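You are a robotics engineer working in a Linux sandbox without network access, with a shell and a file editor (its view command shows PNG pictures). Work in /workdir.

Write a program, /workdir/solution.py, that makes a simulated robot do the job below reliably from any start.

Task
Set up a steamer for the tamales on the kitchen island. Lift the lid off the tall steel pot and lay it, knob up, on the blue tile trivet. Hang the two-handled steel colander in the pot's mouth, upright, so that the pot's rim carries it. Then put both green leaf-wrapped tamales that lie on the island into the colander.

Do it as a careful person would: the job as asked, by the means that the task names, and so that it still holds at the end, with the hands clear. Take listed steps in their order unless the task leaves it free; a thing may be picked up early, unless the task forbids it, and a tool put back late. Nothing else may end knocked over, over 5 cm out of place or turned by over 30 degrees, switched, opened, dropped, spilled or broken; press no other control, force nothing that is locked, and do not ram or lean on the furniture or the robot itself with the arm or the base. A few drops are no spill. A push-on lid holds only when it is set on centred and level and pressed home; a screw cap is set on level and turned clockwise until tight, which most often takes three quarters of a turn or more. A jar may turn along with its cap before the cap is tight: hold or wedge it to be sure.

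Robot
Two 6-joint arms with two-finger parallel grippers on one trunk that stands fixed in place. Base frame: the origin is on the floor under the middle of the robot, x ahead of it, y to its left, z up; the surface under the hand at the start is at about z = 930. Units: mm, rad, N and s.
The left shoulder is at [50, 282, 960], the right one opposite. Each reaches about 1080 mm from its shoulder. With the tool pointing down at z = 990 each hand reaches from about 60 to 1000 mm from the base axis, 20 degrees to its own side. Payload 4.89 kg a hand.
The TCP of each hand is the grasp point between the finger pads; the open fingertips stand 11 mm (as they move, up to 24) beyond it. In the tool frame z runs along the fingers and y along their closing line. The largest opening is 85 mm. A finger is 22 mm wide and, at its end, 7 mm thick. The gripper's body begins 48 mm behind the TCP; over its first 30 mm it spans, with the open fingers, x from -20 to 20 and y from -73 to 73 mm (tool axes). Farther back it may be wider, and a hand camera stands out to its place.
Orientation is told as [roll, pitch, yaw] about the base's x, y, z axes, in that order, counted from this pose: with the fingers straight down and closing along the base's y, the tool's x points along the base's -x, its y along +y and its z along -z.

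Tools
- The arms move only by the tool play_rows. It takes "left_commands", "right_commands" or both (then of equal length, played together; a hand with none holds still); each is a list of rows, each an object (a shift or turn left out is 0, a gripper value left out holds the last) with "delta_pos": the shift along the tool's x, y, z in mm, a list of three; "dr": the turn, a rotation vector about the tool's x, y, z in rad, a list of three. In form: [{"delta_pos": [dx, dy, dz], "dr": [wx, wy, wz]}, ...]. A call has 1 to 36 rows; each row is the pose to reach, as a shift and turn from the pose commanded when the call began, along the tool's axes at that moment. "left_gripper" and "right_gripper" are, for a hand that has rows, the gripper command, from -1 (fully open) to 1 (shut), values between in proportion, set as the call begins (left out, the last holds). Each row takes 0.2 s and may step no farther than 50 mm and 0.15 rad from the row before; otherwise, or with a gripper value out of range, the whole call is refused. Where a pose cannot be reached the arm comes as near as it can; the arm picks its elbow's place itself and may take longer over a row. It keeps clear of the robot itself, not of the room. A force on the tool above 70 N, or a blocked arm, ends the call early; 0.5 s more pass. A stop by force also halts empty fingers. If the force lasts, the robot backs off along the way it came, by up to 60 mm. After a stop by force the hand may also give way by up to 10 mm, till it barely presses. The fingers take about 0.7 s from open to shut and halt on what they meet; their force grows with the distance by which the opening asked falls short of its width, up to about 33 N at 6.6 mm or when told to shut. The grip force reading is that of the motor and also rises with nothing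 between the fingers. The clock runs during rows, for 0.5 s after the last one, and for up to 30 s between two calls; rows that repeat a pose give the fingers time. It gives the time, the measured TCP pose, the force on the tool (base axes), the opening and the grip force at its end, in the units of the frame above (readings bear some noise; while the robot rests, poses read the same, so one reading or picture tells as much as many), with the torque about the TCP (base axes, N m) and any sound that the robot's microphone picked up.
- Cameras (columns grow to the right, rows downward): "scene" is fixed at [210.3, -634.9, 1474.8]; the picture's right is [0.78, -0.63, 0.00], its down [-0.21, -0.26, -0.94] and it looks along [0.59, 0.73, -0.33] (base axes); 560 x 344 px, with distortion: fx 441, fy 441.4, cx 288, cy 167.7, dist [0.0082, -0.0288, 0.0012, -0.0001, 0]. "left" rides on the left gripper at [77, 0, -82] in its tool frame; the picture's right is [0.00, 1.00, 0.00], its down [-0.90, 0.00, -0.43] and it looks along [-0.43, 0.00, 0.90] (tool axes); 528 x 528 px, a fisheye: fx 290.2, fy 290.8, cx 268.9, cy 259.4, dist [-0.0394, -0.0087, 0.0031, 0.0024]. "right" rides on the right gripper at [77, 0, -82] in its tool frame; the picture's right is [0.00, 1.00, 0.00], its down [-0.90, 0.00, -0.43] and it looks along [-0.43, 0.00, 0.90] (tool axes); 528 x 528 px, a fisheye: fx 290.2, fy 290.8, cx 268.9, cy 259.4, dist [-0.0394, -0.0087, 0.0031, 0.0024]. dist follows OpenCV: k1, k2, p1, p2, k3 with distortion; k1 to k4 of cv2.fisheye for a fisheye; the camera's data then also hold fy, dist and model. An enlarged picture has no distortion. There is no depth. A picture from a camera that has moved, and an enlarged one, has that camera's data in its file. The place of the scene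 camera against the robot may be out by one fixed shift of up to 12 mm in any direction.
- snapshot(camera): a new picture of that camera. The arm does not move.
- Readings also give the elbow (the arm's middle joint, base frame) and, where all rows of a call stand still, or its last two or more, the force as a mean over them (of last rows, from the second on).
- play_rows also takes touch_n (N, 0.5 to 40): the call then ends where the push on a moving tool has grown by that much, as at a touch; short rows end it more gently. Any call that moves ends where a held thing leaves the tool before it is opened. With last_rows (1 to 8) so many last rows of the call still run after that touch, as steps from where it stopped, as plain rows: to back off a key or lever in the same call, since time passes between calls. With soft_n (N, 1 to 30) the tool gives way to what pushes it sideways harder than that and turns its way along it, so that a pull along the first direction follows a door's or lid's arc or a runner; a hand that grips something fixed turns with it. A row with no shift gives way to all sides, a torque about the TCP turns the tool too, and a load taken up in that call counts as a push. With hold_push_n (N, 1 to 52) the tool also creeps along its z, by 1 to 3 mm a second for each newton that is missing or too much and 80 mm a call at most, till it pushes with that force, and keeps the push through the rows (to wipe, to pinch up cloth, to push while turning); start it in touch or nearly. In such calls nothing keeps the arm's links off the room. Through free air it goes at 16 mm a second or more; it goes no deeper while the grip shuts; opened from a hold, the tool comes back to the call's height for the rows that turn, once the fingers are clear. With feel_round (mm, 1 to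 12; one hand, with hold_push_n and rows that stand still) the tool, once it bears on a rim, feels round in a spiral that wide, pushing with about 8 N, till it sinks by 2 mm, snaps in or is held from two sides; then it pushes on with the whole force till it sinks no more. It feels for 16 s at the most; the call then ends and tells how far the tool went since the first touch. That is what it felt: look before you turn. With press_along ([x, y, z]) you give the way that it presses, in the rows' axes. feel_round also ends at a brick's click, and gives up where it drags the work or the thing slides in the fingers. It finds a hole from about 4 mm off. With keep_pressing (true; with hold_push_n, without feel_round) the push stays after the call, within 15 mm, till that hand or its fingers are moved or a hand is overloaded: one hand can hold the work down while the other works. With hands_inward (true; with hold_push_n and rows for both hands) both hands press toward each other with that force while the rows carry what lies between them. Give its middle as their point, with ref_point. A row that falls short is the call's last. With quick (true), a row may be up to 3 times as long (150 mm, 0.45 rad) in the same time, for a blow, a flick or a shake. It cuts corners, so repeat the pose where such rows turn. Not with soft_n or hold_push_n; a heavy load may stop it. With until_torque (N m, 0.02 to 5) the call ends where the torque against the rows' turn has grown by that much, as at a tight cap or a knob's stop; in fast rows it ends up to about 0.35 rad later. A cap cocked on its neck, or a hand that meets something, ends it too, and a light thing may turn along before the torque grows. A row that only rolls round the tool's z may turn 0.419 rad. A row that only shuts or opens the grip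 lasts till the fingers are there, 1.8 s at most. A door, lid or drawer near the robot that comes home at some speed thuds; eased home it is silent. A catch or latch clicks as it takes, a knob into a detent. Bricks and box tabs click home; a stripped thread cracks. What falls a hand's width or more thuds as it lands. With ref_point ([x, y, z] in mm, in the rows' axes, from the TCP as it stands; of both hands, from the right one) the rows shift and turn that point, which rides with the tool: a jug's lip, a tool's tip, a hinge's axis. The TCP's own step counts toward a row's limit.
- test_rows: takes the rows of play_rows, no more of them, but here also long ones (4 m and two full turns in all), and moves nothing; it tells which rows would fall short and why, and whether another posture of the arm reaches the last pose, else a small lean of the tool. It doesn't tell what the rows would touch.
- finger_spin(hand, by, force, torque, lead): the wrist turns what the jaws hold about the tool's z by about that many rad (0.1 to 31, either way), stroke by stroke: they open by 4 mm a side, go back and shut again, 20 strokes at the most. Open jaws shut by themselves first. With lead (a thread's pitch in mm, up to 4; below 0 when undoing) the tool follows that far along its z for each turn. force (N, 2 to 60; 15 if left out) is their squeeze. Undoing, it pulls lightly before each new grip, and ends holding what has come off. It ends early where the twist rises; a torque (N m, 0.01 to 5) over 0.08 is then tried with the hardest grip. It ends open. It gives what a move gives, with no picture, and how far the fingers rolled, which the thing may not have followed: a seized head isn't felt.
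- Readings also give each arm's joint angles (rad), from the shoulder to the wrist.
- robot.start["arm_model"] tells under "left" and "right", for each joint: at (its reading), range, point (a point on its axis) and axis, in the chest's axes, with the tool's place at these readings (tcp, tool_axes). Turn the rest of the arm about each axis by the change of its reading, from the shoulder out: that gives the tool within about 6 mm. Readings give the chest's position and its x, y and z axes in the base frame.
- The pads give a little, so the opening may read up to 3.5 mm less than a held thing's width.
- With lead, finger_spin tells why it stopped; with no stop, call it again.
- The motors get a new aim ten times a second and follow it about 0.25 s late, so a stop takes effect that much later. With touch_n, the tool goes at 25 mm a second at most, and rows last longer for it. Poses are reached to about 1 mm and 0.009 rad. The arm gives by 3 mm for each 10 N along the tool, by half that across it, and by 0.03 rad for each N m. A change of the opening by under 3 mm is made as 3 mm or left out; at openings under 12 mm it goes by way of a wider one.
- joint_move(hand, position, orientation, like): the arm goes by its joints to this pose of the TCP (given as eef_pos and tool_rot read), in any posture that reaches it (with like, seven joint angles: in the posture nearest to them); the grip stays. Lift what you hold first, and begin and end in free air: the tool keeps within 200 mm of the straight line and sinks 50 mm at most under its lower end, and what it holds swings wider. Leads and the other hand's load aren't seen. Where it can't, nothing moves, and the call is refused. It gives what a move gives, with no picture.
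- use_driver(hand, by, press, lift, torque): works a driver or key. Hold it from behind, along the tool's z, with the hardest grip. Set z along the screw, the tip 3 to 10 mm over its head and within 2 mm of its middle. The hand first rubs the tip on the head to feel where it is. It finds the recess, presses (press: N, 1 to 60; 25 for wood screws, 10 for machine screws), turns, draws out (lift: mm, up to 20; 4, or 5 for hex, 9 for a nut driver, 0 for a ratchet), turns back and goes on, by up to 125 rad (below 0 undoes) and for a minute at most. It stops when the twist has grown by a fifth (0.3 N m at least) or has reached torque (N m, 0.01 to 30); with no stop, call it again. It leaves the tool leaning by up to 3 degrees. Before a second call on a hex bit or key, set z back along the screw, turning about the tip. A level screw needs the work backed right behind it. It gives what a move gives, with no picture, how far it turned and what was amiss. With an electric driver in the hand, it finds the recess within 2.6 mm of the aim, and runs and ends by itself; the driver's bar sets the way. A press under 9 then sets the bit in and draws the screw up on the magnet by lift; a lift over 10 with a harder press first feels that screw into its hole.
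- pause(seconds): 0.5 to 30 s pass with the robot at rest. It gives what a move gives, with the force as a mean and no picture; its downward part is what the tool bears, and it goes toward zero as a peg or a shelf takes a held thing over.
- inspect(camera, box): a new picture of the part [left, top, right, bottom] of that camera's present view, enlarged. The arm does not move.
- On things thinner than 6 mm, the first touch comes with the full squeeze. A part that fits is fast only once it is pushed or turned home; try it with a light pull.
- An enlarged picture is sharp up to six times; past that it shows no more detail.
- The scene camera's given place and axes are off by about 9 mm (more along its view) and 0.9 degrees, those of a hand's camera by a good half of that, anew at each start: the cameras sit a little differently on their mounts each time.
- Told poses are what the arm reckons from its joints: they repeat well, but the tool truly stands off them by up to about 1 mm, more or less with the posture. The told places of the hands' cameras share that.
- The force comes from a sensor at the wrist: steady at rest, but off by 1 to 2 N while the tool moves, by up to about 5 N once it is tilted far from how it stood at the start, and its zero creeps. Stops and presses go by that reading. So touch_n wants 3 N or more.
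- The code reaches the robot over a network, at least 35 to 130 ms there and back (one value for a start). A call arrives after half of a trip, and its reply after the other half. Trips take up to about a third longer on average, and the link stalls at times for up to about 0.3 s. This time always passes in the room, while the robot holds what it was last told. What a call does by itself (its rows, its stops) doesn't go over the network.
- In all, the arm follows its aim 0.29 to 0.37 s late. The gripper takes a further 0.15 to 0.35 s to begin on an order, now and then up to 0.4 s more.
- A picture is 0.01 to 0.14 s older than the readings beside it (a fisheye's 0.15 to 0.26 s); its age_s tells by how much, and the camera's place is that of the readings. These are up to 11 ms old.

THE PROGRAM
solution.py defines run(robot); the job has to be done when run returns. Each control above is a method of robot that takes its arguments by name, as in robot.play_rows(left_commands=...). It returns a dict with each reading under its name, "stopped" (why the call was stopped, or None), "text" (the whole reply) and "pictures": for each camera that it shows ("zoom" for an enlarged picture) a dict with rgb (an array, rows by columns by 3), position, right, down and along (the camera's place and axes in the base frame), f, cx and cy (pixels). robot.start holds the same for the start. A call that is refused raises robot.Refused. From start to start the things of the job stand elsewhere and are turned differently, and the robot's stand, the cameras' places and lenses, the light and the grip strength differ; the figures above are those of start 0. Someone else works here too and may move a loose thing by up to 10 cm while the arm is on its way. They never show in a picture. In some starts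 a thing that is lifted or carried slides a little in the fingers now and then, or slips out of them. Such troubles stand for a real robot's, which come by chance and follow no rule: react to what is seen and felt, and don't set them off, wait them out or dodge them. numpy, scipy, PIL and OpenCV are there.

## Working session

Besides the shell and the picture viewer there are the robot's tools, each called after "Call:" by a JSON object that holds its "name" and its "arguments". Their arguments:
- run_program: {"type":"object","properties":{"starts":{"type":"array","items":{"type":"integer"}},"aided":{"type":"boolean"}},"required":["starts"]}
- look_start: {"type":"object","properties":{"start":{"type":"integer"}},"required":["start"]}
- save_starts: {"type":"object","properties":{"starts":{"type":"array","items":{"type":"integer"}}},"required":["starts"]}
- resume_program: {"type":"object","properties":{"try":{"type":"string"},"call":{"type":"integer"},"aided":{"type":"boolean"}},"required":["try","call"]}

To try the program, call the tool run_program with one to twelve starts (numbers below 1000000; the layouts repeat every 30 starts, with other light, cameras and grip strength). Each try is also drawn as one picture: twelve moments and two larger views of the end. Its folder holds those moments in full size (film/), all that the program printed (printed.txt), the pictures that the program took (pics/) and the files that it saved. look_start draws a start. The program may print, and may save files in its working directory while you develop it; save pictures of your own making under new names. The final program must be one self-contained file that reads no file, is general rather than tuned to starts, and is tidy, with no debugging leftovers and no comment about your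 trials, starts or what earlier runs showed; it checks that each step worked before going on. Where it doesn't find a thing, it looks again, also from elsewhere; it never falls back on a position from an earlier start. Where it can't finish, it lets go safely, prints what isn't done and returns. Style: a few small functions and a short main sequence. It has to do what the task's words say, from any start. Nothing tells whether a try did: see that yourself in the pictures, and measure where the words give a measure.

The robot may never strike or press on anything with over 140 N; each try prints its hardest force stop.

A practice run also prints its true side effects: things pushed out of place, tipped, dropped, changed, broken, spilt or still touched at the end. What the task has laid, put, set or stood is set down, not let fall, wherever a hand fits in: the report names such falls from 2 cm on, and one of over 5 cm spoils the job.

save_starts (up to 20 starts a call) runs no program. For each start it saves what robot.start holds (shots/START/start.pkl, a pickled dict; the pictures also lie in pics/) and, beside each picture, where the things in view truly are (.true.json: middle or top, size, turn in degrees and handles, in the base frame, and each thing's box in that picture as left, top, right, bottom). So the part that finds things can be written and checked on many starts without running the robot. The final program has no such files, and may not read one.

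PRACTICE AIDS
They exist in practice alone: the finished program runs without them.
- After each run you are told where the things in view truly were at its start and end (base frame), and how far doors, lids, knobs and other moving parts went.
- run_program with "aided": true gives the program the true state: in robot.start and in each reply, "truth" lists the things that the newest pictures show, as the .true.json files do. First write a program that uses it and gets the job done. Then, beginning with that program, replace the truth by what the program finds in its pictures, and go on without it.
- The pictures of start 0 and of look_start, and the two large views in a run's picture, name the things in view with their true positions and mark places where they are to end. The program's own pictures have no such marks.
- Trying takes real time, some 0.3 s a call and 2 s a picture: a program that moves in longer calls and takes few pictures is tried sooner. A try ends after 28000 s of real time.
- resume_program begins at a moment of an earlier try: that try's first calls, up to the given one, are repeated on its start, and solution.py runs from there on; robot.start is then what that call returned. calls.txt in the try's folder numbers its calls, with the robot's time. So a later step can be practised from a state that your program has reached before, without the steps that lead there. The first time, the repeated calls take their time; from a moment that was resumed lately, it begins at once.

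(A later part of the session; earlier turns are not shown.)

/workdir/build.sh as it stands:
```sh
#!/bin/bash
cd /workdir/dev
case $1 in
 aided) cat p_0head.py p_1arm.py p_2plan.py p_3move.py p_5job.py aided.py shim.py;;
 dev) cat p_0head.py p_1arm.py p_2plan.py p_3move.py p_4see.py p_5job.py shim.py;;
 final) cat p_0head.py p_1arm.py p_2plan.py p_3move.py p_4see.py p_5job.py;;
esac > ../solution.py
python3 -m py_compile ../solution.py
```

```bash
cd /workdir && cat dev/p_3move.py dev/p_5job.py
```

```text
# ---------------------------------------------------------------- moving the arms

def turn_between(a, b):
    return Rotation.from_matrix(b @ a.T).as_rotvec()


def pace(poses, mm):
    """Evenly spaced poses along a path, at most `mm` apart (and turning in proportion)."""
    turns = [turn_between(a[1], b[1]) for a, b in zip(poses, poses[1:])]
    steps = [max(np.linalg.norm(b[0] - a[0]) / mm, np.linalg.norm(turn) / min(0.13, mm / 250), 1e-6)
             for a, b, turn in zip(poses, poses[1:], turns)]
    marks = np.r_[0, np.cumsum(steps)]
    paced = []
    for s in np.interp(np.linspace(0, marks[-1], int(marks[-1]) + 2)[1:], marks, np.arange(len(marks))):
        k = min(int(s), len(turns) - 1)
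        paced.append((poses[k][0] + (s - k) * (poses[k + 1][0] - poses[k][0]),
                      Rotation.from_rotvec((s - k) * turns[k]).as_matrix() @ poses[k][1]))
    return paced


class Arm:
    """One arm, with its latest readings and what it holds."""

    def __init__(self, robot, hand):
        self.robot, self.hand, self.readings = robot, hand, robot.start
        self.load, self.asked = None, OPEN

    def read(self, name):
        return self.readings[f"{self.hand}_{name}"]

    def pose(self):
        return np.array(self.read("eef_pos"), float), Rotation.from_euler("xyz", self.read("tool_rot")).as_matrix() @ DOWN

    def balls(self):
        arm = arm_balls(self.hand, joints_for(self.hand, *self.pose())[0])
        return np.vstack([arm, placed(finger_balls(self.read("width")), *self.pose())])

    def rest(self, seconds):
        self.readings = self.robot.pause(seconds=seconds)

    def play(self, poses, opening=None, **options):
        """Play the poses as rows; returns why that was stopped, or None."""
        if opening is not None:
            self.asked = opening
            options[f"{self.hand}_gripper"] = 1 - 2 * opening / OPEN
        for first in range(0, len(poses), 36):
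            p, R = self.pose()
            rows = [{"delta_pos": ((at - p) @ R).tolist(), "dr": (turn_between(R, axes) @ R).tolist()}
                    for at, axes in poses[first:first + 36]]
            try:
                self.readings = self.robot.play_rows(**{f"{self.hand}_commands": rows}, **options)
            except self.robot.Refused as refusal:
                return f"refused ({refusal})"
            if self.readings["stopped"]:
                return self.readings["stopped"]
        return None

    def follow(self, poses, mm=40.0, opening=None, **options):
        return self.play(pace([self.pose()] + list(poses), mm), opening, **options)

    def go(self, poses, mm=40.0, opening=None, **options):
        """Follow a path that has to be free."""
        stopped = self.follow(poses, mm, opening, **options)
        if stopped or np.linalg.norm(self.pose()[0] - poses[-1][0]) > 10:
            raise Stuck(f"The {self.hand} arm did not get there: {stopped or 'it fell short'}")

    def grip(self, opening):
        """Set the fingers and wait till they stand still."""
        self.play([self.pose()] * 4, opening)
        for _ in range(5):
            before = self.read("width")
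            self.play([self.pose()])
            if abs(self.read("width") - before) < 0.5:
                break

    def pinch(self):
        """Grip something soft on the table, no harder than it needs.

        The fingertips brush the table as they shut and then ease off it, so that the jaws settle slowly:
        after an abrupt halt they would drive on with the force meant for a rigid thing.
        """
        p, R = self.pose()
        for opening in (63.7, 60.5, 57.3):
            self.go([(p - 4 * UP, R)], 5, OPEN)
            self.play([(p + rise * UP, R) for rise in np.r_[-4, -4, np.linspace(-4, 3, 11)]], opening)
            self.grip(opening)
            if self.read("finger_force") > 4.3:
                break

    def release(self, kind):
        self.grip(max(self.asked, HANDLING[kind].release))
        self.load = None

    def take_over(self, thing):
        """Note that a thing with this pose rides with the tool."""
        p, R = self.pose()
        self.load = Thing(thing.kind, (thing.at - p) @ R, R.T @ thing.axes)

    def carried(self):
        p, R = self.pose()
        return Thing(self.load.kind, p + R @ self.load.at, R @ self.load.axes)

    def grip_on_load(self):
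        return Grips(-(self.load.at @ self.load.axes)[None], self.load.axes.T[None], np.zeros(1))

    def holds(self):
        least, most = HANDLING[self.load.kind].widths if self.load else (0, 0)
        return least < self.read("width") < most and self.read("finger_force") > 1.5

    def confirm_grip(self):
        if not self.holds():
            raise Stuck(f"The {self.load.kind} is not in the {self.hand} hand")


# ---------------------------------------------------------------- keeping track of things

class Job:
    """The arms, their cameras and what is known of the things on the island."""

    def __init__(self, robot):
        self.robot = robot
        self.arms = {hand: Arm(robot, hand) for hand in SIDE}
        self.errors = {hand: np.zeros(6) for hand in SIDE}
        self.things, self.laid_in = {}, 0
        self.set_down, self.setbacks = Counter(), Counter()

    def others(self, name=None):
        return [thing for key, thing in self.things.items() if key != name]

    def travel(self, arm, goal, opening=None, name=None):
        """Bring a hand, and the thing `name` in it, through free air to a pose."""
        riding = finger_balls(max(arm.read("width"), opening or 0))
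        if name:
            riding = np.vstack([riding, placed(LOAD[arm.load.kind], arm.load.at, arm.load.axes)])
        path = route(arm.hand, arm.pose(), goal, riding, self.others(name), self.arms[OTHER[arm.hand]].balls())
        arm.go(path, 28 if name else 45, opening)

    def park(self, arm):
        if np.linalg.norm(arm.pose()[0] - lookout(arm.hand)[0]) > 10:
            self.travel(arm, lookout(arm.hand), OPEN)

    def snap(self, hand):
        """A hand camera's picture, once the arm is at rest."""
        self.arms[hand].rest(0.5)
        return self.robot.snapshot(camera=hand)["pictures"][hand]

    def look(self, *hands):
        balls = np.vstack([arm.balls() for arm in self.arms.values()])
        return [Sight(self.snap(hand), self.errors[hand], balls) for hand in hands]


def standing(kind):
    return TABLE + STANDS[kind]


def keep_or_find(sights, kind, known, heights):
    """A thing at about its known pose if it is seen there, else at the first of the heights at which it is found."""
    if known:
        known = known._replace(at=np.r_[known.at[:2], min(heights, key=lambda z: abs(z - known.at[2]))])
    for guess in chain([known] if known else [], chain.from_iterable(find(sights, kind, z) for z in heights)):
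        thing = fit(sights, guess, [4, 4, 0], [0.04, 0.04, 0.02])
        if is_seen(sights, thing):
            return thing if tilt(thing) > 0.07 else level(thing, thing.at[2])
    return None


def settle(sights, known, found):
    """Of a known pose and a newly found one, the known one stays unless the pictures clearly speak for the other."""
    return found if found and (not known or evidence(sights, found) > evidence(sights, known) + 0.23) else known


def recognise(job, sights):
    """Bring what is known of the things up to date; tells whether all of them are accounted for."""
    old, new, rim = job.things, {}, standing("pot")
    colander = old.get("colander")
    if colander and "pot" in old and gap(colander.at, old["pot"].at) < 120:
        hung = Thing("colander", old["pot"].at + COLANDER_OVER_POT * UP, euler("Z", yaw(colander)))
        colander = best_turn(sights, hung, TILTS)
    new["colander"] = keep_or_find(sights, "colander", colander, [standing("colander"), rim + COLANDER_OVER_POT])
    heights = [standing("lid") + 4, rim + LID_OVER_POT]
    if new["colander"] and new["colander"].at[2] > rim:
        heights = heights[:1]
    elif "pot" not in old:
        heights = heights[1:]
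    new["lid"] = keep_or_find(sights, "lid", old.get("lid"), heights)
    covers = [thing for thing in new.values() if thing and thing.at[2] > rim]
    if covers:
        new["pot"] = level(covers[0], rim)._replace(kind="pot")
    else:
        new["pot"] = next(iter(find(sights, "pot", rim, old["pot"].at if "pot" in old else None)), None)
    sights = [sight.past([thing for thing in new.values() if thing]) for sight in sights]
    for kind in ("trivet", "block"):
        new[kind] = settle(sights, old.get(kind), next(iter(find(sights, kind, standing(kind))), None))
    tamales = find(sights, "tamal", standing("tamal"))[:2]
    for k, tamal in enumerate(sorted(tamales, key=lambda thing: thing.at[0])):
        known = [level(thing, tamal.at[2]) for thing in old.values()
                 if thing.kind == "tamal" and gap(thing.at, tamal.at) < 40]
        new[f"tamal {k}"] = settle(sights, next(iter(known), None), tamal)
    job.things = {**{name: thing for name, thing in old.items() if thing.kind != "tamal"},
                  **{name: thing for name, thing in new.items() if thing}}
    job.laid_in = min(job.laid_in, 2 - len(tamales))
    return all(new[kind] for kind in ("pot", "lid", "colander", "trivet")) and len(tamales) + job.laid_in == 2


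def survey(job):
    """Look over the island from the lookouts, and from elsewhere while something is missing."""
    for arm in job.arms.values():
        job.park(arm)
    sights = job.look(*SIDE)
    for x, hand in [(x, hand) for x in (720.0, 480.0) for hand in ("right", "left")]:
        if recognise(job, sights):
            return
        with suppress(Stuck):
            job.travel(job.arms[hand], (np.array([x, 180 * SIDE[hand], 1380]), leaning(-0.6 * SIDE[hand], x / 900)))
            sights += job.look(hand)
        job.park(job.arms[hand])
    recognise(job, sights)


def get_bearings(job):
    """Calibrate both hand cameras on the way to the lookouts."""
    for hand, arm in job.arms.items():
        job.travel(arm, (np.array([520.0, 260 * SIDE[hand], 1290]), leaning(0, 0, SIDE[hand] * np.pi / 2)))
        pictures = [job.robot.start["pictures"][hand], job.snap(hand)]
        job.park(arm)
        job.errors[hand] = calibrate(pictures + [job.snap(hand)])


# ---------------------------------------------------------------- the steps

Step = namedtuple("Step", "words name target ways")


def look_closely(job, arm, name, expected, slack):
    """A thing's pose from a hand's camera close by; it has to lie within `slack` of where it is expected."""
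    sights, kind = job.look(arm.hand), expected.kind
    found = [fit(sights, expected, [3, 3, 0], [0, 0, 0.04])] + find(sights, kind, expected.at[2], expected.at)
    found = [thing for thing in found if is_seen(sights, thing, True)]
    if not found:
        raise Stuck(f"The {kind} is not to be seen where it was")
    seen = job.things[name] = max(found, key=lambda thing: evidence(sights, thing) - 0.002 * gap(thing.at, expected.at))
    turn = (yaw(seen) - yaw(expected) + np.pi / 2) % np.pi - np.pi / 2 if kind == "tamal" else 0.0
    if gap(seen.at, expected.at) + 100 * abs(turn) > slack:
        raise Stuck(f"The {kind} is not where it was")
    return Thing(kind, seen.at, euler("Z", turn) @ expected.axes)


def aim(plan, seen):
    """A plan's poses for taking a thing, carried over to where the thing is seen."""
    spin = seen.axes @ plan.thing.axes.T
    return [(seen.at + spin @ (p - plan.thing.at), spin @ R) for p, R in plan.take]


def take(job, name, plan):
    """Go to a thing, looking at it again as the hand comes closer, grip it and lift it."""
    arm, kind = job.arms[plan.hand], plan.thing.kind
    job.travel(arm, plan.take[0], HANDLING[kind].enter)
    seen = look_closely(job, arm, name, plan.thing, 30)
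    arm.go(aim(plan, seen)[:2], 15)
    seen = look_closely(job, arm, name, seen, 14)
    _, near, grip, lifted = aim(plan, seen)
    arm.go([near, grip], 4, touch_n=5)
    look_closely(job, arm, name, seen, 15)
    arm.take_over(seen)
    if kind == "tamal":
        arm.pinch()
    else:
        arm.grip(0.0)
    arm.confirm_grip()
    arm.go([lifted], 8)
    arm.confirm_grip()


def find_hanging(sights, held, grip):
    """The pose of a thing that is held by its rim and may have slid and swung down in the fingers."""
    poses = []
    for k in range(6):
        swing = Rotation.from_rotvec(0.13 * k * unit(np.cross(UP, held.at - grip))).as_matrix()
        guess = Thing(held.kind, grip + swing @ (held.at - grip) - 4 * k * UP, swing @ held.axes)
        poses.append(fit(sights, guess, [2, 2, 4], 0.04))
    return poses[np.argmax([evidence(sights, pose) - 0.03 * k for k, pose in enumerate(poses)])]


def look_at_load(job, arm, target):
    """Check with both cameras how the thing sits in the hand, and where the thing `target` stands that is to bear it."""
    sights = job.look(*SIDE)
    arm.confirm_grip()
    if arm.load.kind == "colander":
        arm.take_over(find_hanging(sights, arm.carried(), arm.pose()[0]))
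    if target:
        sights, known = [sight.past([arm.carried()]) for sight in sights], job.things[target]
        near = known if target == "trivet" else fit(sights, known, [3, 3, 0], 0)
        job.things[target] = settle(sights, near, next(iter(find(sights, target, known.at[2], known.at)), None))


def put(job, arm, step, above):
    """Carry the held thing to a pose above its place, check on both from there, and set it down."""
    handling = HANDLING[arm.load.kind]
    for _ in range(4):
        job.travel(arm, above, name=step.name)
        look_at_load(job, arm, step.target)
        ways = step.ways()
        plan = plan_move(arm.hand, arm.carried(), arm.grip_on_load(), ways, job.others(step.name))
        if plan.put is None:
            break
        above, *way, (p, R), (out, _) = plan.put
        if np.linalg.norm(above[0] - arm.pose()[0]) < 40 and np.linalg.norm(turn_between(arm.pose()[1], above[1])) < 0.35:
            arm.go([above], 15)
            arm.follow(way + [(p - 5 * UP, R)], 5, touch_n=5)
            if arm.carried().at[2] < ways.at[:, -1, 2].min() + handling.short:
                job.things[step.name] = arm.carried()
                job.set_down[step.name] += 1
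                arm.release(arm.load.kind)
                return arm.go([(arm.pose()[0] + out - p, R)], 12)
            arm.go([above], 10)
    raise Stuck(f"The {arm.load.kind} does not go down there")


def let_go(job, arm, name):
    """After trouble, put back what the hand still holds, open it and draw it back."""
    arm.rest(1.0)
    origin = job.things[name]
    if arm.holds():
        back = Step("", name, None, lambda: onto(origin.at, yaw(origin) + degrees(-30, 30, 10)))
        plan = plan_move(arm.hand, arm.carried(), arm.grip_on_load(), back.ways(), job.others(name))
        with suppress(Stuck):
            if plan.put:
                return put(job, arm, back, plan.put[0])
    p, R = arm.pose()
    if arm.holds():
        arm.follow([(p - (arm.carried().at[2] - standing(origin.kind)) * UP, R)], 5, touch_n=5)
    if arm.load:
        job.things[name] = arm.carried()
    arm.release(origin.kind)
    arm.follow([(arm.pose()[0] - 60 * R[..., 2], R)], 12)


def turn_round(job, name):
    """Push a tamal round that no hand can grip as it lies."""
    hand, (above, start, *sweep, away) = plan_turning(job.things[name], job.others(name))
    arm = job.arms[hand]
    job.travel(arm, above, 0.0)
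    stopped = arm.follow([start], 5, touch_n=5) or arm.follow(sweep, 5, touch_n=8)
    p, R = arm.pose()
    arm.go([(p + 45 * UP, R) if stopped else away], 10)


def stopover(job, step, score):
    """A step and its plan to a bare spot from which an arm gets the thing to its goal with a better score, or None."""
    thing, others = job.things[step.name], job.others(step.name)
    spots = np.stack(grid(np.arange(540, 720, 20.0), np.arange(-160, 240, 20.0), TABLE + 20, 0.0), -1)
    spot = spots[np.argmax(np.minimum(clearance(spots[:, None], others), 170) - 0.1 * np.hypot(*(spots[:, :2] - [600, 0]).T))]
    spot = np.r_[spot[:2], standing(thing.kind)]
    onward = max((plan_move(hand, Thing(thing.kind, spot, euler("Z", reach_heading(hand, spot))), GRIPS[thing.kind],
                            step.ways(), others) for hand in SIDE), key=lambda plan: plan.score)
    if onward.score > score + 8 and gap(spot, thing.at) > 40:
        turns = degrees(0, 350, 10)
        ways = onto(spot, yaw(onward.thing) + turns)._replace(cost=30 * np.abs(np.sin(turns)))
        plan = best_plan(thing, ways, others, job.setbacks)
        if plan.put:
            return Step("", step.name, None, lambda: ways), plan
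    return None


def sees_tamal_inside(job, arm):
    """Whether a hand is over the colander and its camera shows leaf green in the bowl."""
    bowl, sight = job.things["colander"].at, job.look(arm.hand)[0]
    green = read_off(sight.maps["green"] + sight.maps["yellow"], sight.pixels(bowl + ring(25, -55)[None])).mean()
    return gap(arm.pose()[0], bowl) < 170 and green > 0.25


def attempt(job, step):
    """Try a step, or one that leads up to it; after trouble the hand is left empty."""
    if not {step.name, step.target} <= set(job.things):
        raise Stuck(f"Something is missing to {step.words}")
    thing = job.things[step.name]
    plan = best_plan(thing, step.ways(), job.others(step.name), job.setbacks)
    step, plan = (plan.score < 0 and stopover(job, step, plan.score)) or (step, plan)
    if not plan.put and thing.kind == "tamal":
        return turn_round(job, step.name)
    if not plan.put:
        raise Stuck(f"No arm can {step.words}")
    arm = job.arms[plan.hand]
    try:
        take(job, step.name, plan)
        put(job, arm, step, plan.put[0])
        job.setbacks.clear()
    except Stuck as trouble:
        print(f"{trouble}.")
        job.setbacks[arm.hand] += 1
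        let_go(job, arm, step.name)
    if step.target == "colander" and sees_tamal_inside(job, arm):
        job.laid_in += 1


def rests_on(job, name, base, height, most_tilt):
    thing, base = job.things.get(name), job.things.get(base)
    return thing and base and np.linalg.norm(thing.at - base.at - height * UP) < 20 and tilt(thing) < most_tilt


def steps_left(job):
    """What is still to do, in its order.

    A colander that hangs askew is hung anew while it is empty. After a setback the other tamal gets its turn.
    """
    steps, loose = [], sum(thing.kind == "tamal" for thing in job.things.values())
    askew = 0.3 if job.laid_in else 0.07 + 0.04 * job.set_down["colander"]
    if not rests_on(job, "lid", "trivet", STANDS["lid"], 0.15):
        steps.append(Step("lay the lid on the trivet", "lid", "trivet", lambda: onto_trivet(job.things["trivet"])))
    if not rests_on(job, "colander", "pot", COLANDER_OVER_POT, askew):
        steps.append(Step("hang the colander in the pot", "colander", "pot", lambda: into_pot(job.things["pot"])))
    tamal = f"tamal {sum(job.setbacks.values()) % max(loose, 1)}"
    return steps + [Step("put a tamal into the colander", tamal, "colander",
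                         lambda: into_colander(job.things["colander"], job.laid_in))] * (2 - job.laid_in)


def run(robot):
    job = Job(robot)
    with suppress(Stuck):
        get_bearings(job)
    for rounds_left in range(25, -1, -1):
        try:
            survey(job)
            steps = steps_left(job)
            if not steps or not rounds_left or sum(job.setbacks.values()) > 6:
                break
            attempt(job, steps[0])
        except Stuck as trouble:
            print(f"{trouble}.")
            job.setbacks["both"] += 1
    for step in steps_left(job):
        print("Not done:", step.words)
```

```bash
cd /workdir && cat dev/p_4see.py dev/shim.py; cat dev/x2.py dev/mk.sh
```

```text
# ---------------------------------------------------------------- pictures

ISLAND = np.stack(grid(np.arange(360, 1130, 8.0), np.arange(-440, 620, 8.0), TABLE), -1)


class View:
    """A hand camera's picture. `error` says how the camera truly sits: a shift and a turn in its own axes."""

    def __init__(self, picture, error):
        self.picture = picture
        axes = np.c_[picture["right"], picture["down"], picture["along"]]
        self.at = picture["position"] + axes @ error[:3]
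        self.axes = axes @ Rotation.from_rotvec(error[3:]).as_matrix()
        self.lens = np.array([[picture["f"], 0, picture["cx"]], [0, picture["fy"], picture["cy"]], [0, 0, 1]])

    def pixels(self, points):
        x, y, z = ((points.reshape(-1, 3) - self.at) @ self.axes).T.astype(np.float32)
        off = np.sqrt(x * x + y * y) + 1e-6
        angle = np.minimum(np.arctan2(off, z), 1.6)
        scale = angle * np.polyval(np.r_[self.picture["dist"][::-1], 1].astype(np.float32), angle ** 2) / off
        (fx, _, cx), (_, fy, cy), _ = self.lens.astype(np.float32)
        return np.stack([cx + fx * scale * x, cy + fy * scale * y], -1).reshape(points.shape[:-1] + (2,))

    def on_table(self, pixels):
        rays = cv2.fisheye.undistortPoints(pixels[:, None].astype(float), self.lens, self.picture["dist"])[:, 0]
        rays = np.c_[rays, np.ones(len(rays))] @ self.axes.T
        return self.at + rays * (TABLE - self.at[2]) / rays[:, 2:]


def read_off(sheet, pixels):
    flat = cv2.remap(sheet, pixels.reshape(len(pixels), -1, 2), None, cv2.INTER_LINEAR)
    return flat.reshape(pixels.shape[:-1] + sheet.shape[2:])


def same_grain(views):
    """The pixels at which two views show the same spots of the island's top."""
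    x, y = np.meshgrid(np.arange(380, 1100, 1.5), np.arange(-400, 700, 1.5))
    top = np.dstack([x, y, np.full(x.shape, TABLE)])
    greys = [np.log(read_off(view.picture["rgb"].mean(-1, np.float32), view.pixels(top)) + 10) for view in views]
    a, b = (np.clip(cv2.GaussianBlur(grey, None, 1.5) - cv2.GaussianBlur(grey, None, 8), -0.2, 0.2) for grey in greys)
    spots = []
    for row, col in zip(*grid(*(np.arange(40, n - 40, 24) for n in x.shape))):
        match = cv2.matchTemplate(b[row - 40:row + 41, col - 40:col + 41], a[row - 20:row + 21, col - 20:col + 21],
                                  cv2.TM_CCOEFF_NORMED)
        _, peak, _, (u, v) = cv2.minMaxLoc(match)
        if 0.6 < peak < 1 and 0 < min(u, v) and max(u, v) < 40:
            spots.append((top[row, col], top[row + v - 20, col + u - 20]))
    return [view.pixels(np.reshape(spots, (-1, 2, 3))[:, k]) for k, view in enumerate(views)]


def calibrate(pictures):
    """How a hand's camera truly sits: the error with which its pictures from several poses agree best."""
    usual = np.repeat([3.0, 0.005], 3)
    pairs = [(pair, same_grain([View(picture, np.zeros(6)) for picture in pair])) for pair in combinations(pictures, 2)]

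    def misfit(error):
        gaps = [View(a, usual * error).on_table(u) - View(b, usual * error).on_table(v)
                for (a, b), (u, v) in pairs if len(u) > 20]
        return np.concatenate([error] + gaps, axis=None)

    return usual * least_squares(misfit, least_squares(misfit, np.zeros(6), loss="soft_l1").x, loss="cauchy").x


class Sight(View):
    """A view with maps of its edges and colours, and of where the robot's balls leave the room in the clear."""

    def __init__(self, picture, error, balls):
        super().__init__(picture, error)
        self.clear = np.zeros(picture["rgb"].shape[:2], np.float32)
        cv2.circle(self.clear, (round(picture["cx"]), round(picture["cy"])), round(1.04 * picture["f"]), 1, -1)
        for ball, (u, v) in zip(balls, self.pixels(balls[:, :3])):
            ray = ball[:3] - self.at
            if ray @ self.axes[:, 2] > ball[3]:
                size = 1.15 * picture["f"] * np.arcsin(ball[3] / np.linalg.norm(ray))
                cv2.circle(self.clear, (round(u), round(v)), round(size), 0, -1)
        light = np.log(cv2.GaussianBlur(picture["rgb"].astype(np.float32), None, 0.7) + 8)
        slope = (cv2.Sobel(light, -1, 1, 0) + 1j * cv2.Sobel(light, -1, 0, 1)) / 8
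        edge = (slope ** 2).mean(-1) / ((np.abs(slope) ** 2).mean(-1) + 0.06 ** 2)
        top = self.pixels(ISLAND[None])
        r, g, b = np.moveaxis(light - np.median(read_off(light, top)[read_off(self.clear, top) > 0.5], 0), -1, 0)
        bright = np.maximum(g + 2 * (g - b) - 1.05, 1.5 * (light[..., 1] - 5.22))
        yellow = np.clip(5 * bright, 0, 1) * np.clip(10 * (g - b - 0.1), 0, 1)
        green = np.clip(5 * np.minimum(g - b + 1.7 * (g - r) - 0.12, 2 * (g - b)), 0, 1) * (1 - yellow)
        glint = 2 * int(6 * picture["f"] / max(self.at[2] - TABLE, 100)) + 1
        self.maps = {"edge": np.dstack([edge.real, edge.imag]), "yellow": yellow,
                     "green": cv2.morphologyEx(cv2.medianBlur(green, 3), cv2.MORPH_CLOSE, np.ones((glint, glint))),
                     "blue": np.clip(6 * (b - r - 0.34), 0, 1)}

    def past(self, things):
        """The same sight without the parts that these things fill."""
        sight = copy(self)
        sight.clear = self.clear.copy()
        for thing in things:
            shell = np.concatenate([ring(radius, z) for radius, z in SECTIONS[thing.kind] if radius < 125])
            cv2.fillConvexPoly(sight.clear, cv2.convexHull(self.pixels(thing.at + shell @ thing.axes.T).astype(np.int32)), 0)
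        return sight

    def blurred(self, name, pixels):
        """A map, blurred; what is hidden shows no edge and may have any colour."""
        sheet = self.maps[name].copy()
        sheet[self.clear == 0] = 0 if name == "edge" else 0.3
        return cv2.GaussianBlur(sheet, None, pixels)


# ---------------------------------------------------------------- finding things

def ring(radius, z, n=40):
    return radius * heading(np.linspace(0, 2 * np.pi, n + 1)) + z * UP


def handles(root, bar, half, z):
    corners = np.array([(root, -half, z), (bar - 3, -half, z), (bar, -half / 2, z), (bar, half / 2, z),
                        (bar - 3, half, z), (root, half, z)])
    one = np.transpose([np.interp(np.linspace(0, 5, 11), range(6), v) for v in corners.T])
    return one, one * [-1, 1, 1]


def strokes(*lines):
    """Both ends of each short piece of some lines."""
    return np.concatenate([np.stack([line[:-1], line[1:]], 1) for line in lines])


def patch(x, y):
    """Pairs of points, inside and outside of a rectangle's sides."""
    steps = list(zip(*grid(np.linspace(-0.8, 0.8, 5), [1.5, 6.0, 16.0], [-1, 1])))
    return np.array([[(a * x, s * (y - d), 0), (a * x, s * (y + d), 0)] for a, d, s in steps]
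                    + [[(s * (x - d), a * y, 0), (s * (x + d), a * y, 0)] for a, d, s in steps])


# The map in which a thing shows, its outline, and the least likeness at which it counts as seen.
LOOKS = {"pot": ("edge", strokes(ring(103, -5), ring(107, 0)), 0.3),
         "lid": ("edge", strokes(ring(110.5, -42.5, 64), ring(18, 0, 28)), 0.3),
         "colander": ("edge", strokes(ring(112, -5.5), ring(119, -1), ring(58, -105, 20), *handles(122, 147, 31, -4)), 0.3),
         "tamal": ("green", patch(64, 35), 0.35),
         "trivet": ("blue", patch(85, 85), 0.35),
         "block": ("yellow", patch(52, 33), 0.25)}


def likeness(sights, kind, at, axes, blur=0.7):
    """How well each sight shows a thing's edges or colour at each of these poses, from 0 to about 1."""
    name, pairs, _ = LOOKS[kind]
    points = at[:, None, None] + (pairs.reshape(-1, 3) @ np.swapaxes(axes, -1, -2)).reshape(-1, len(pairs), 2, 3)
    scores = []
    for sight in sights:
        sheet = sight.blurred(name, blur * sight.lens[0, 0] / np.linalg.norm(at.mean(0) - sight.at))
        pixels = sight.pixels(points)
        if name == "edge":
            u, v = np.moveaxis(pixels[:, :, 1] - pixels[:, :, 0], -1, 0)
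            edge = read_off(sheet, (pixels[:, :, 1] + pixels[:, :, 0]) / 2)
            scores.append(((edge[..., 0] * (v * v - u * u) - edge[..., 1] * 2 * u * v) / (u * u + v * v + 1e-6)).mean(-1))
        else:
            scores.append(-np.diff(read_off(sheet, pixels)).mean((-1, -2)))
    return np.array(scores)


def evidence(sights, thing):
    """How surely a thing is at its pose: its likeness over the parts that are in the clear."""
    points = (thing.at + LOOKS[thing.kind][1] @ thing.axes.T)[None]
    clear = np.array([read_off(sight.clear, sight.pixels(points)).mean() for sight in sights])
    scores = likeness(sights, thing.kind, thing.at[None], thing.axes[None])[:, 0]
    return scores.sum() / max(clear.sum(), 0.6)


def is_seen(sights, thing, expected=False):
    """Whether the pictures show a thing; less will do where it is expected."""
    return evidence(sights, thing) > LOOKS[thing.kind][2] * (0.65 if expected else 1)


def fit(sights, thing, shift, turn):
    """A thing's pose, refined by a narrowing search from a doubt in each of its shifts and turns."""
    chance, doubt = np.random.default_rng(0), np.r_[shift * np.ones(3), turn * np.ones(3)]
    mean, spread = np.zeros(6), np.eye(6)
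    for blur in np.geomspace(1 + 0.4 * doubt[0], 0.7, 12):
        tries = chance.multivariate_normal(mean, spread, 300)
        turns = Rotation.from_rotvec(tries[:, 3:] * doubt[3:]).as_matrix()
        scores = likeness(sights, thing.kind, thing.at + tries[:, :3] * doubt[:3], turns @ thing.axes, blur).sum(0)
        best = tries[np.argsort(0.002 * dot(tries, tries) - scores)[:30]]
        mean, spread = best.mean(0), 1.1 * np.cov(best.T) + 0.15 * spread
    return Thing(thing.kind, thing.at + mean[:3] * doubt[:3], Rotation.from_rotvec(mean[3:] * doubt[3:]).as_matrix() @ thing.axes)


YAWS = euler("Z", degrees(-90, 87, 3))
TILTS = euler("XY", *grid(*[degrees(-18, 18, 2)] * 2))


def best_turn(sights, thing, turns):
    """A thing, turned on its place by the one of some turns that suits the pictures best."""
    axes = thing.axes @ turns
    scores = likeness(sights, thing.kind, np.tile(thing.at, (len(axes), 1)), axes, 2.0).sum(0)
    return thing._replace(axes=axes[scores.argmax()])


def find(sights, kind, z, near=None):
    """All level things of a kind at a height, the surest first; on the whole island, or near a place."""
    name = LOOKS[kind][0]
    places = ISLAND + (z - TABLE) * UP
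    if near is not None:
        places = places[np.hypot(*(places - near)[:, :2].T) < 130]
    if name != "edge":
        places = places[np.max([read_off(s.maps[name] * s.clear, s.pixels(places[None]))[0] for s in sights], 0) > 0.4]
    if not len(places):
        return []
    yaws = euler("Z", [0.0] if name == "edge" else degrees(0, 165, 15))
    scores = np.array([likeness(sights, kind, places, axes[None], 4.0).sum(0) for axes in yaws])
    found, least = [], 0.4 * scores.max()
    while scores.max() > least and len(found) < 3:
        k, n = np.unravel_index(scores.argmax(), scores.shape)
        thing = fit(sights, Thing(kind, places[n], yaws[k]), [6, 6, 0], [0, 0, 0.12])
        found.append(fit(sights, best_turn(sights, thing, YAWS), [2, 2, 0], [0, 0, 0.04]))
        scores[:, np.linalg.norm(places - places[n], axis=-1) < 70] = 0
    found = [thing for thing in found if is_seen(sights, thing, near is not None)]
    found.sort(key=lambda thing: -evidence(sights, thing))
    return [thing for k, thing in enumerate(found) if all(gap(thing.at, surer.at) > 65 for surer in found[:k])]




# ---- development shim
import pickle as _pk, time as _tm, builtins as _bi
_f=open('trace.txt','w')
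def print(*a): _bi.print(*a,file=_f,flush=True); (not str(a[0]).startswith(('PLAN','  '))) and _bi.print(*a)
class _Spy:
    def __init__(s,robot):
        s.r=robot; s.start=robot.start; s.Refused=robot.Refused; s.last_truth=robot.start.get('truth',[]); s.tag='start'; s.log=[]; s.calls=[]; s.n=0; s.note(robot.start,'start',{})
    def note(s,r,name,kw):
        T=r.get('truth')
        if T is not None: s.last_truth=T
        if 'clock' in r: s.now={k:v for k,v in r.items() if k not in('pictures','truth','text','arm_model')}
        s.calls.append(dict(n=s.n,name=name,hand='left' if 'left_commands' in kw else 'right' if 'right_commands' in kw else None,kw={k:v for k,v in kw.items() if 'commands' not in k},truth=T,now=s.now,stopped=r.get('stopped'),fresh='clock' in r))
        if r.get('stopped'): print(f'    [{s.n}] stop',r['stopped'][:90])
        for cam,p in r['pictures'].items():
            q={k:v for k,v in p.items() if k!='rgb'}; q['png']=cv2.imencode('.png',p['rgb'])[1]
            s.log.append(dict(n=s.n,tag=s.tag,cam=cam,pic=q,truth=T,now=s.now))
    def __getattr__(s,name):
        def call(**kw):
            s.n+=1
            r=getattr(s.r,name)(**kw); s.note(r,name,kw); return r
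        return call
def _tagged(f,tag):
    def g(*a,**k):
        SPY.tag=tag(*a); return f(*a,**k)
    return g
survey=_tagged(survey,lambda *a:'survey'); get_bearings=_tagged(get_bearings,lambda *a:'cal')
look_closely=_tagged(look_closely,lambda *a:('close ' if a[4]>20 else 'at ')+a[3].kind); look_at_load=_tagged(look_at_load,lambda *a:'load '+a[1].load.kind)
def _err(t):
    k={'stock pot':('pot',86),'stock pot lid':('lid',21),'colander':('colander',62.5),'tile trivet':('trivet',4),'leaf-wrapped tamal':('tamal',0),'block of cheese':('block',0)}
    C=[np.array(x['centre'])+k[x['name']][1]*t.axes[:,2] for x in _recent() if k.get(x['name'],(0,))[0]==t.kind]
    return f"{t.kind}{np.round(t.at).astype(int).tolist()} t{np.degrees(tilt(t)):.0f} "+(f"e{np.round(min((t.at-c for c in C),key=np.linalg.norm)).astype(int).tolist()}" if C else '')
def _recent(): return [t for c in SPY.calls[-4:] for t in c['truth'] or []][::-1]
def _after(f,show):
    def g(*a,**k):
        r=f(*a,**k); print(f'  [{SPY.n}]',show(r,*a)); return r
    return g
recognise=_after(recognise,lambda r,job,S:f'SURVEY {bool(r)} in={job.laid_in} '+' | '.join(_err(t)+f' {evidence(S,t):.2f}' for t in job.things.values()))
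look_closely=_after(look_closely,lambda r,*a:'CLOSE '+_err(r))
look_at_load=_after(look_at_load,lambda r,job,arm,t:'LOAD '+_err(arm.carried())+(' -> '+_err(job.things[t]) if t else ''))
best_plan=_after(best_plan,lambda r,*a:f'PLAN {r.thing.kind} {r.hand} {r.score:.1f} {r.put and r.put[-2][0].round()}')
sees_tamal_inside=_after(_tagged(sees_tamal_inside,lambda *a:'inside'),lambda r,*a:f'INSIDE {r}')
calibrate=_after(calibrate,lambda r,*a:f'CAL {r[:3].round(1)} {np.degrees(r[3:]).round(2)}')
_run=run
def run(robot):
    global SPY
    SPY=spy=_Spy(robot); t0=_tm.process_time()
    try: _run(spy)
    finally:
        _pk.dump(spy.log,open('log.pkl','wb')); _pk.dump(spy.calls,open('calls.pkl','wb')); print('  cpu',round(_tm.process_time()-t0))
def flat0(lean):
    G=flat(lean); return G._replace(at=G.at-3*UP)
def run(robot):
    job=Job(robot); job.things=truth_things(robot.start['truth']); f=open('x.txt','w')
    for arm in job.arms.values(): job.park(arm)
    job.things={}
    for c in ('scene','left','right'):
        for k,t in truth_things(robot.snapshot(camera=c)['truth']).items():
            if all(t.kind!=o.kind or gap(t.at,o.at)>20 for o in job.things.values()): job.things[k+c]=t
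    robot.snapshot(camera='scene')
    rng=np.random.default_rng(int.from_bytes(os.urandom(4),'little'))
    def now(arm,th):
        t=min((t for t in truth_things(arm.readings['truth']).values() if t.kind=='tamal'),key=lambda t:gap(t.at,th.at),default=th)
        return t if t.axes[:,0]@th.axes[:,0]>0 else either_way(t)[1]
    for name in sorted((k for k in job.things if 'tamal' in k),key=lambda k:job.things[k].at[0]):
      for again in range(2):
        th=job.things[name]; L=degrees(2,44,6); G=flat0(L); G=G._replace(cost=10*np.abs(L-rng.choice([8,20,26,32])*np.pi/180))
        plan=max((plan_move(h,e,G,onto(th.at,yaw(e)+np.array([0.0])),job.others(name)) for h in SIDE for e in either_way(th)),key=lambda p:p.score)
        if not plan.put: break
        arm=job.arms[plan.hand]; th=plan.thing
        try: job.travel(arm,plan.take[0],OPEN)
        except Stuck as e: break
        arm.rest(2); robot.snapshot(camera=plan.hand); arm.rest(0.5)
        if gap(now(arm,th).at,th.at)>5: job.things[name]=now(arm,th); job.park(arm); continue
        lean=np.arccos(-plan.take[1][1][2,2]); shift=0; events=0
        try:
          for k,(proc,ask,d) in enumerate(SCHEDULE(rng)):
            t=now(arm,th); ask-=shift
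            if gap(t.at,th.at)>35 or events>=EV: break
            p,R=(x[0] for x in take_paths(t,flat0(lean))); p,R=p[2],R[2]
            p=p+rng.uniform(0,2)*-np.sign((t.at-th.at)@R[:,1]+1e-3)*R[:,1]
            arm.go([(p-d*UP,R)],12,OPEN); S=[]; seq=[]
            def play(rises,o=None):
                S.append(arm.play([(p+z*UP,R) for z in rises],o)); seq.append((arm.read('width'),arm.read('finger_force'),arm.read('wrist_force')[2],bool(S[-1])))
            if proc=='S': play([-d]*10,ask); play(np.linspace(-d,3,8))
            if proc=='C': play(np.r_[-d,-d,np.linspace(-d,3,11)],ask)
            if proc=='L': play(np.r_[-d,-d,np.linspace(-d,3,21)],ask)
            if proc=='A': play([3]*8,ask)
            play([3]*2)
            bad=any(S) or min(s[0] for s in seq)<ask+0.35 or seq[-1][1]<4
            print(name[:6],plan.hand[0],f'{np.degrees(lean):.0f}',k,proc,f'{ask:.1f}',d,events,int(bad),' '.join(f'{w-ask:.1f}/{F:.0f}/{z:.0f}'+'!'*s for w,F,z,s in seq),file=f,flush=True)
            if bad:
                events+=1; arm.play([arm.pose()]*8); arm.play([arm.pose()]*4,OPEN); t=now(arm,th)
                p,R=(x[0] for x in take_paths(t,flat0(lean))); arm.go([(p[2]+4*UP,R[2])],12)
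                if events>=EV: break
                for a in np.arange(67.8-shift,45,-1.5):
                    arm.play([arm.pose()],float(a)); w,F=arm.read('width'),arm.read('finger_force'); arm.play([arm.pose()],OPEN)
                    if F>1.6: shift=69.3-(w+F/2.2); break
            else: arm.play([arm.pose()],OPEN)
          arm.go([plan.take[0]],25,OPEN); job.park(arm)
        except Stuck as e: print(e); return
        break
cd /workdir/dev; (cat p_0head.py p_1arm.py p_2plan.py p_3move.py; sed -n '1,/def snap/p' p_5job.py | head -n -1; sed -n '1,/^def run/p' many.py | head -n -1; echo "$2"; cat $1) > ../solution.py; python3 -m py_compile ../solution.py
```

```bash
cd /workdir && ./build.sh final && for d in runs/056*; do echo $d; head -7 $d/x.txt; done; sed -n '1,/^def run/p' dev/many.py
```

```text
runs/056_start33
tamal4 l 20 0 S 63.0 7 0 0 2.1/12/21 2.1/15/19 2.1/14/16
tamal4 l 20 1 S 62.8 7 0 0 2.3/19/36 2.3/18/31 2.3/18/28
tamal4 l 20 2 S 62.7 6 0 0 2.4/18/44 2.9/20/41 2.1/17/38
tamal4 l 20 3 S 62.5 6 0 0 3.4/26/56 3.4/25/52 3.4/25/48
tamal4 l 20 4 S 62.3 5 0 0 9.0/35/57 3.3/32/54 3.6/22/50
tamal4 l 20 5 S 62.2 3 0 0 3.7/33/56 4.2/28/54 4.2/27/50
tamal4 l 20 6 S 62.0 3 0 0 3.6/25/54 3.6/25/52 3.6/25/49
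runs/056_start34
tamal4 r 32 0 S 63.0 5 0 0 2.6/15/18 2.3/14/16 2.3/14/11
tamal4 r 32 1 S 62.8 6 0 0 2.8/14/33 2.5/17/29 2.5/18/23
tamal4 r 32 2 S 62.7 5 0 0 3.2/24/42 3.2/23/36 3.2/23/31
tamal4 r 32 3 S 62.5 3 0 0 2.8/15/40 2.8/15/37 2.8/14/33
tamal4 r 32 4 S 62.3 7 0 1 6.5/35/59 1.7/16/9! 2.0/12/4
tamal4 r 32 5 S 61.7 6 1 0 2.9/20/22 2.6/19/20 2.6/18/16
tamal4 r 32 6 S 61.6 5 1 0 2.7/16/33 2.7/17/28 2.7/16/26
runs/056_start44
tamal4 r 32 0 S 63.0 5 0 0 2.2/12/15 2.2/13/9 2.2/11/6
tamal4 r 32 1 S 62.8 4 0 0 2.4/12/18 2.4/12/12 2.0/11/7
tamal4 r 32 2 S 62.7 6 0 0 2.1/14/28 2.1/14/25 2.1/14/20
tamal4 r 32 3 S 62.5 3 0 0 2.3/12/27 2.3/13/21 2.3/12/17
tamal4 r 32 4 S 62.3 3 0 0 2.5/13/22 2.5/14/19 2.5/14/16
tamal4 r 32 5 S 62.2 4 0 0 2.6/18/26 2.6/18/23 2.6/16/18
tamal4 r 32 6 S 62.0 3 0 0 3.2/20/24 2.8/18/19 2.8/17/17
runs/056_start63
tamal4 l 32 0 S 63.0 4 0 0 2.5/12/8 2.1/11/1 2.1/11/-1
tamal4 l 32 1 S 62.8 7 0 0 2.7/17/14 2.3/15/9 2.1/14/1
tamal4 l 32 2 S 62.7 6 0 0 2.8/14/12 2.4/14/5 2.4/12/-1
tamal4 l 32 3 S 62.5 6 0 0 2.4/17/12 2.6/13/6 2.4/13/-1
tamal4 l 32 4 S 62.3 6 0 0 2.6/17/10 2.8/14/4 2.6/13/-1
tamal4 l 32 5 S 62.2 4 0 0 2.7/14/9 2.2/13/3 2.2/13/-1
tamal4 l 32 6 S 62.0 4 0 0 2.9/14/9 2.4/13/4 2.4/13/-1
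import pickle, os
def truth_things(T):
    W={}
    for n,t in enumerate(T):
        k={'stock pot':('pot',86),'stock pot lid':('lid',21),'colander':('colander',62.5),'tile trivet':('trivet',4),'leaf-wrapped tamal':('tamal',0),'block of cheese':('block',0)}.get(t['name'])
        if k: W[k[0]+str(n)]=Thing(k[0],np.array(t['centre'],float)+k[1]*UP,euler('Z',np.radians(t.get('yaw',0))))
    return W
def flat(lean,skew=0.0):
    lean=np.atleast_1d(lean); axes=euler('Z',skew+0*lean)@leaning(0,lean)
    high=fingertip(66)*np.cos(lean)+11*np.abs(np.sin(lean))-11
    back=np.minimum(high/np.cos(lean),10)[:,None]*axes[...,2]*[1,1,0]
    return Grips(high[:,None]*UP-back,axes,0*lean)
def run(robot):
```

```bash
cd /workdir && cat dev/g1.py && python3 dev/g1.py 'runs/05[12]*' | head -50
```

```text
exec(open('dev/vh.py').read())
for d in sorted(glob.glob('runs/'+sys.argv[1])):
    C=pickle.load(open(d+'/calls.pkl','rb'))
    for i,c in enumerate(C):
        h=c['hand']
        if h and abs((c['kw'].get(h+'_gripper') or 9)-(1-2*63.7/85))<1e-6 and C[i-1]['kw'].get(h+'_gripper')==-1:
            p,R=tool(c,h); p0,_=tool(C[i-1],h); n=c['now']
            lean=np.arccos(-R[2,2]); roll=np.arcsin(R[2,1])
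            tip=lambda p,w:p[2]-fingertip(w)*np.cos(lean)-11*abs(R[2,0])-(w/2+7)*abs(np.sin(roll))-930
            print(d[5:],c['n'],h[0],f"lean {np.degrees(lean):.0f} roll {np.degrees(roll):.0f} open tip {tip(p0,85):.1f} fz {C[i-1]['now'][h+'_wrist_force'][2]:.1f} (ref {C[i-4]['now'][h+'_wrist_force'][2]:.1f}) shut tip low {tip(p0,66):.1f} end {tip(p,66):.1f} w {n[h+'_width']} F {n[h+'_finger_force']} fz {n[h+'_wrist_force'][2]}")
```

```bash
cd /workdir && python3 dev/g1.py '05[12]*' | head -50
```

```text
051_start33 99 r lean 8 roll -0 open tip 1.1 fz -0.3 (ref 0.2) shut tip low -4.0 end 2.6 w 65.1 F 7.7 fz -2.2
051_start33 130 l lean 20 roll 0 open tip 0.5 fz -0.1 (ref -0.3) shut tip low -4.4 end 2.9 w 64.8 F 9.9 fz -2.8
051_start33 162 l lean 26 roll 0 open tip 6.4 fz -0.6 (ref -0.4) shut tip low 1.7 end 4.4 w 69.7 F 2.4 fz -0.6
051_start34 81 l lean 14 roll -0 open tip 0.4 fz 0.0 (ref 0.2) shut tip low -4.5 end 2.9 w 65.3 F 8.8 fz -1.9
051_start34 196 r lean 10 roll -0 open tip 1.2 fz 0.1 (ref 0.1) shut tip low -3.8 end 1.9 w 65.6 F 8.8 fz -2.1
051_start34 225 l lean 26 roll 0 open tip 2.2 fz 0.5 (ref -0.3) shut tip low -2.4 end 4.3 w 65.6 F 8.8 fz -2.6
051_start35 83 l lean 20 roll 0 open tip -0.3 fz 0.6 (ref 1.2) shut tip low -5.1 end 1.3 w 65.9 F 6.6 fz -0.9
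051_start35 115 r lean 20 roll -0 open tip 0.3 fz 0.6 (ref 0.3) shut tip low -4.5 end 1.3 w 65.9 F 6.9 fz -1.4
051_start37 100 r lean 56 roll 0 open tip 1.0 fz 4.3 (ref 1.5) shut tip low -1.9 end 4.2 w 66.3 F 10.1 fz 6.3
051_start37 130 l lean 20 roll 0 open tip 0.6 fz 1.8 (ref 2.1) shut tip low -4.2 end 2.5 w 66.0 F 6.7 fz -0.4
051_start37 161 l lean 20 roll -0 open tip 0.3 fz 0.8 (ref 0.3) shut tip low -4.6 end 2.4 w 66.0 F 7.9 fz -1.5
051_start39 82 l lean 26 roll 0 open tip 0.9 fz -1.5 (ref -1.4) shut tip low -3.7 end 2.5 w 65.9 F 9.1 fz -3.8
051_start39 126 r lean 8 roll 0 open tip 0.7 fz 0.4 (ref 0.9) shut tip low -4.4 end 2.3 w 65.9 F 7.3 fz -1.7
051_start39 156 l lean 20 roll 0 open tip 2.3 fz -1.1 (ref -1.4) shut tip low -2.5 end 3.7 w 66.2 F 8.0 fz -3.5
051_start39 181 l lean 32 roll 0 open tip 0.1 fz -2.0 (ref -2.1) shut tip low -4.3 end 1.8 w 65.9 F 8.3 fz -3.9
051_start43 96 l lean 20 roll 0 open tip 0.4 fz 1.2 (ref 0.2) shut tip low -4.4 end 1.7 w 65.6 F 7.5 fz -2.0
051_start43 129 l lean 20 roll 0 open tip 0.4 fz 0.0 (ref 0.0) shut tip low -4.4 end 1.8 w 66.0 F 8.3 fz -1.3
051_start61 83 r lean 20 roll 0 open tip 0.8 fz 0.4 (ref 0.6) shut tip low -4.1 end 1.8 w 65.2 F 8.3 fz -1.7
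051_start61 113 l lean 14 roll 0 open tip 0.0 fz 5.8 (ref 1.2) shut tip low -5.0 end 1.6 w 65.9 F 10.9 fz 8.3
051_start61 138 r lean 26 roll 0 open tip -0.1 fz -0.7 (ref -1.0) shut tip low -4.7 end 2.2 w 67.2 F 17.1 fz -2.6
051_start61 160 l lean 26 roll 0 open tip 0.1 fz -0.2 (ref -0.3) shut tip low -4.5 end 2.0 w 65.7 F 8.4 fz -2.5
051_start61 184 r lean 32 roll 0 open tip 0.5 fz -1.0 (ref -1.2) shut tip low -3.8 end 2.1 w 66.8 F 13.1 fz -2.6
051_start61 214 l lean 26 roll -0 open tip 0.1 fz 0.7 (ref 0.3) shut tip low -4.5 end 2.0 w 66.4 F 12.8 fz -1.5
051_start61 246 l lean 32 roll 0 open tip 1.8 fz 1.1 (ref 1.2) shut tip low -2.6 end 3.8 w 65.7 F 7.6 fz -0.5
051_start63 84 l lean 20 roll 0 open tip -0.0 fz 0.6 (ref 0.5) shut tip low -4.8 end 1.8 w 65.5 F 9.4 fz -1.6
051_start63 116 r lean 32 roll 0 open tip 0.1 fz -1.0 (ref -0.8) shut tip low -4.2 end 2.5 w 65.5 F 9.8 fz -3.4
052_start19 82 l lean 26 roll 0 open tip 1.1 fz 0.9 (ref 0.6) shut tip low -3.6 end 3.0 w 66.4 F 7.1 fz -1.9
052_start19 114 r lean 14 roll -0 open tip 0.9 fz -0.6 (ref -0.4) shut tip low -4.1 end 1.4 w 66.4 F 5.7 fz -2.5
052_start19 143 l lean 32 roll 0 open tip -0.2 fz 0.5 (ref 1.1) shut tip low -4.5 end 1.9 w 66.4 F 7.2 fz -1.7
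052_start30 81 l lean 26 roll 0 open tip 0.8 fz 0.6 (ref 0.2) shut tip low -3.8 end 3.1 w 66.1 F 6.5 fz -2.3
052_start30 127 r lean 38 roll 0 open tip -0.3 fz 2.2 (ref 1.8) shut tip low -4.4 end 2.3 w 66.1 F 6.7 fz -0.8
052_start30 156 l lean 26 roll 0 open tip -0.2 fz 0.8 (ref 0.7) shut tip low -4.9 end 2.4 w 66.1 F 6.8 fz -1.4
052_start33 84 l lean 20 roll 0 open tip 0.3 fz -0.4 (ref 0.1) shut tip low -4.5 end 3.3 w 63.7 F 0.0 fz -0.9
052_start33 120 r lean 8 roll 0 open tip 1.0 fz 0.1 (ref 0.3) shut tip low -4.1 end 2.3 w 65.1 F 9.1 fz -0.1
052_start33 151 l lean 20 roll -0 open tip 1.1 fz -0.2 (ref -0.1) shut tip low -3.8 end 2.6 w 61.3 F 0.0 fz -0.6
052_start33 198 r lean 26 roll 0 open tip 0.5 fz 0.0 (ref -0.5) shut tip low -4.1 end 3.9 w 64.8 F 0.1 fz -0.5
052_start33 236 l lean 20 roll 0 open tip 0.6 fz -0.1 (ref -0.1) shut tip low -4.2 end 2.6 w 63.7 F 0.0 fz -0.8
052_start33 270 l lean 20 roll 0 open tip 1.4 fz 0.2 (ref -0.3) shut tip low -3.4 end 2.3 w 61.3 F 0.6 fz 0.8
052_start33 309 l lean 26 roll 0 open tip 0.3 fz 0.0 (ref 0.4) shut tip low -4.3 end 1.6 w 65.6 F 9.3 fz -2.0
052_start34 81 l lean 14 roll 1 open tip 0.0 fz 0.0 (ref -0.1) shut tip low -4.9 end 1.7 w 65.3 F 9.6 fz -2.1
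052_start34 112 r lean 10 roll 0 open tip 1.3 fz 0.1 (ref 0.1) shut tip low -3.8 end 2.0 w 65.6 F 10.8 fz -1.6
052_start34 141 l lean 26 roll 0 open tip 0.2 fz 0.3 (ref 0.1) shut tip low -4.4 end 2.5 w 65.6 F 8.0 fz -1.9
052_start37 81 l lean 20 roll -0 open tip 1.0 fz 2.3 (ref 2.1) shut tip low -3.8 end 2.9 w 66.0 F 7.7 fz 0.6
052_start37 112 r lean 56 roll -0 open tip 1.2 fz 6.8 (ref 1.9) shut tip low -1.7 end 4.0 w 66.3 F 9.7 fz 6.1
052_start37 143 l lean 20 roll -0 open tip 0.7 fz 1.2 (ref 1.4) shut tip low -4.1 end 1.8 w 66.0 F 8.0 fz -1.2
052_start45 83 l lean 20 roll -0 open tip -0.1 fz -0.4 (ref -0.5) shut tip low -4.9 end 2.3 w 66.9 F 10.1 fz -2.6
052_start45 115 r lean 38 roll 0 open tip 1.1 fz 1.1 (ref -1.4) shut tip low -3.0 end 2.4 w 65.6 F 8.0 fz 0.8
052_start5 154 l lean 14 roll -0 open tip 0.8 fz 0.3 (ref 0.2) shut tip low -4.2 end 2.1 w 65.1 F 7.4 fz -1.8
052_start5 186 r lean 20 roll 0 open tip 0.9 fz -0.2 (ref 0.5) shut tip low -4.0 end 1.8 w 65.5 F 7.5 fz -1.6
052_start7 81 l lean 20 roll 0 open tip 1.4 fz 0.1 (ref -0.2) shut tip low -3.4 end 2.5 w 66.0 F 7.0 fz -1.8
```

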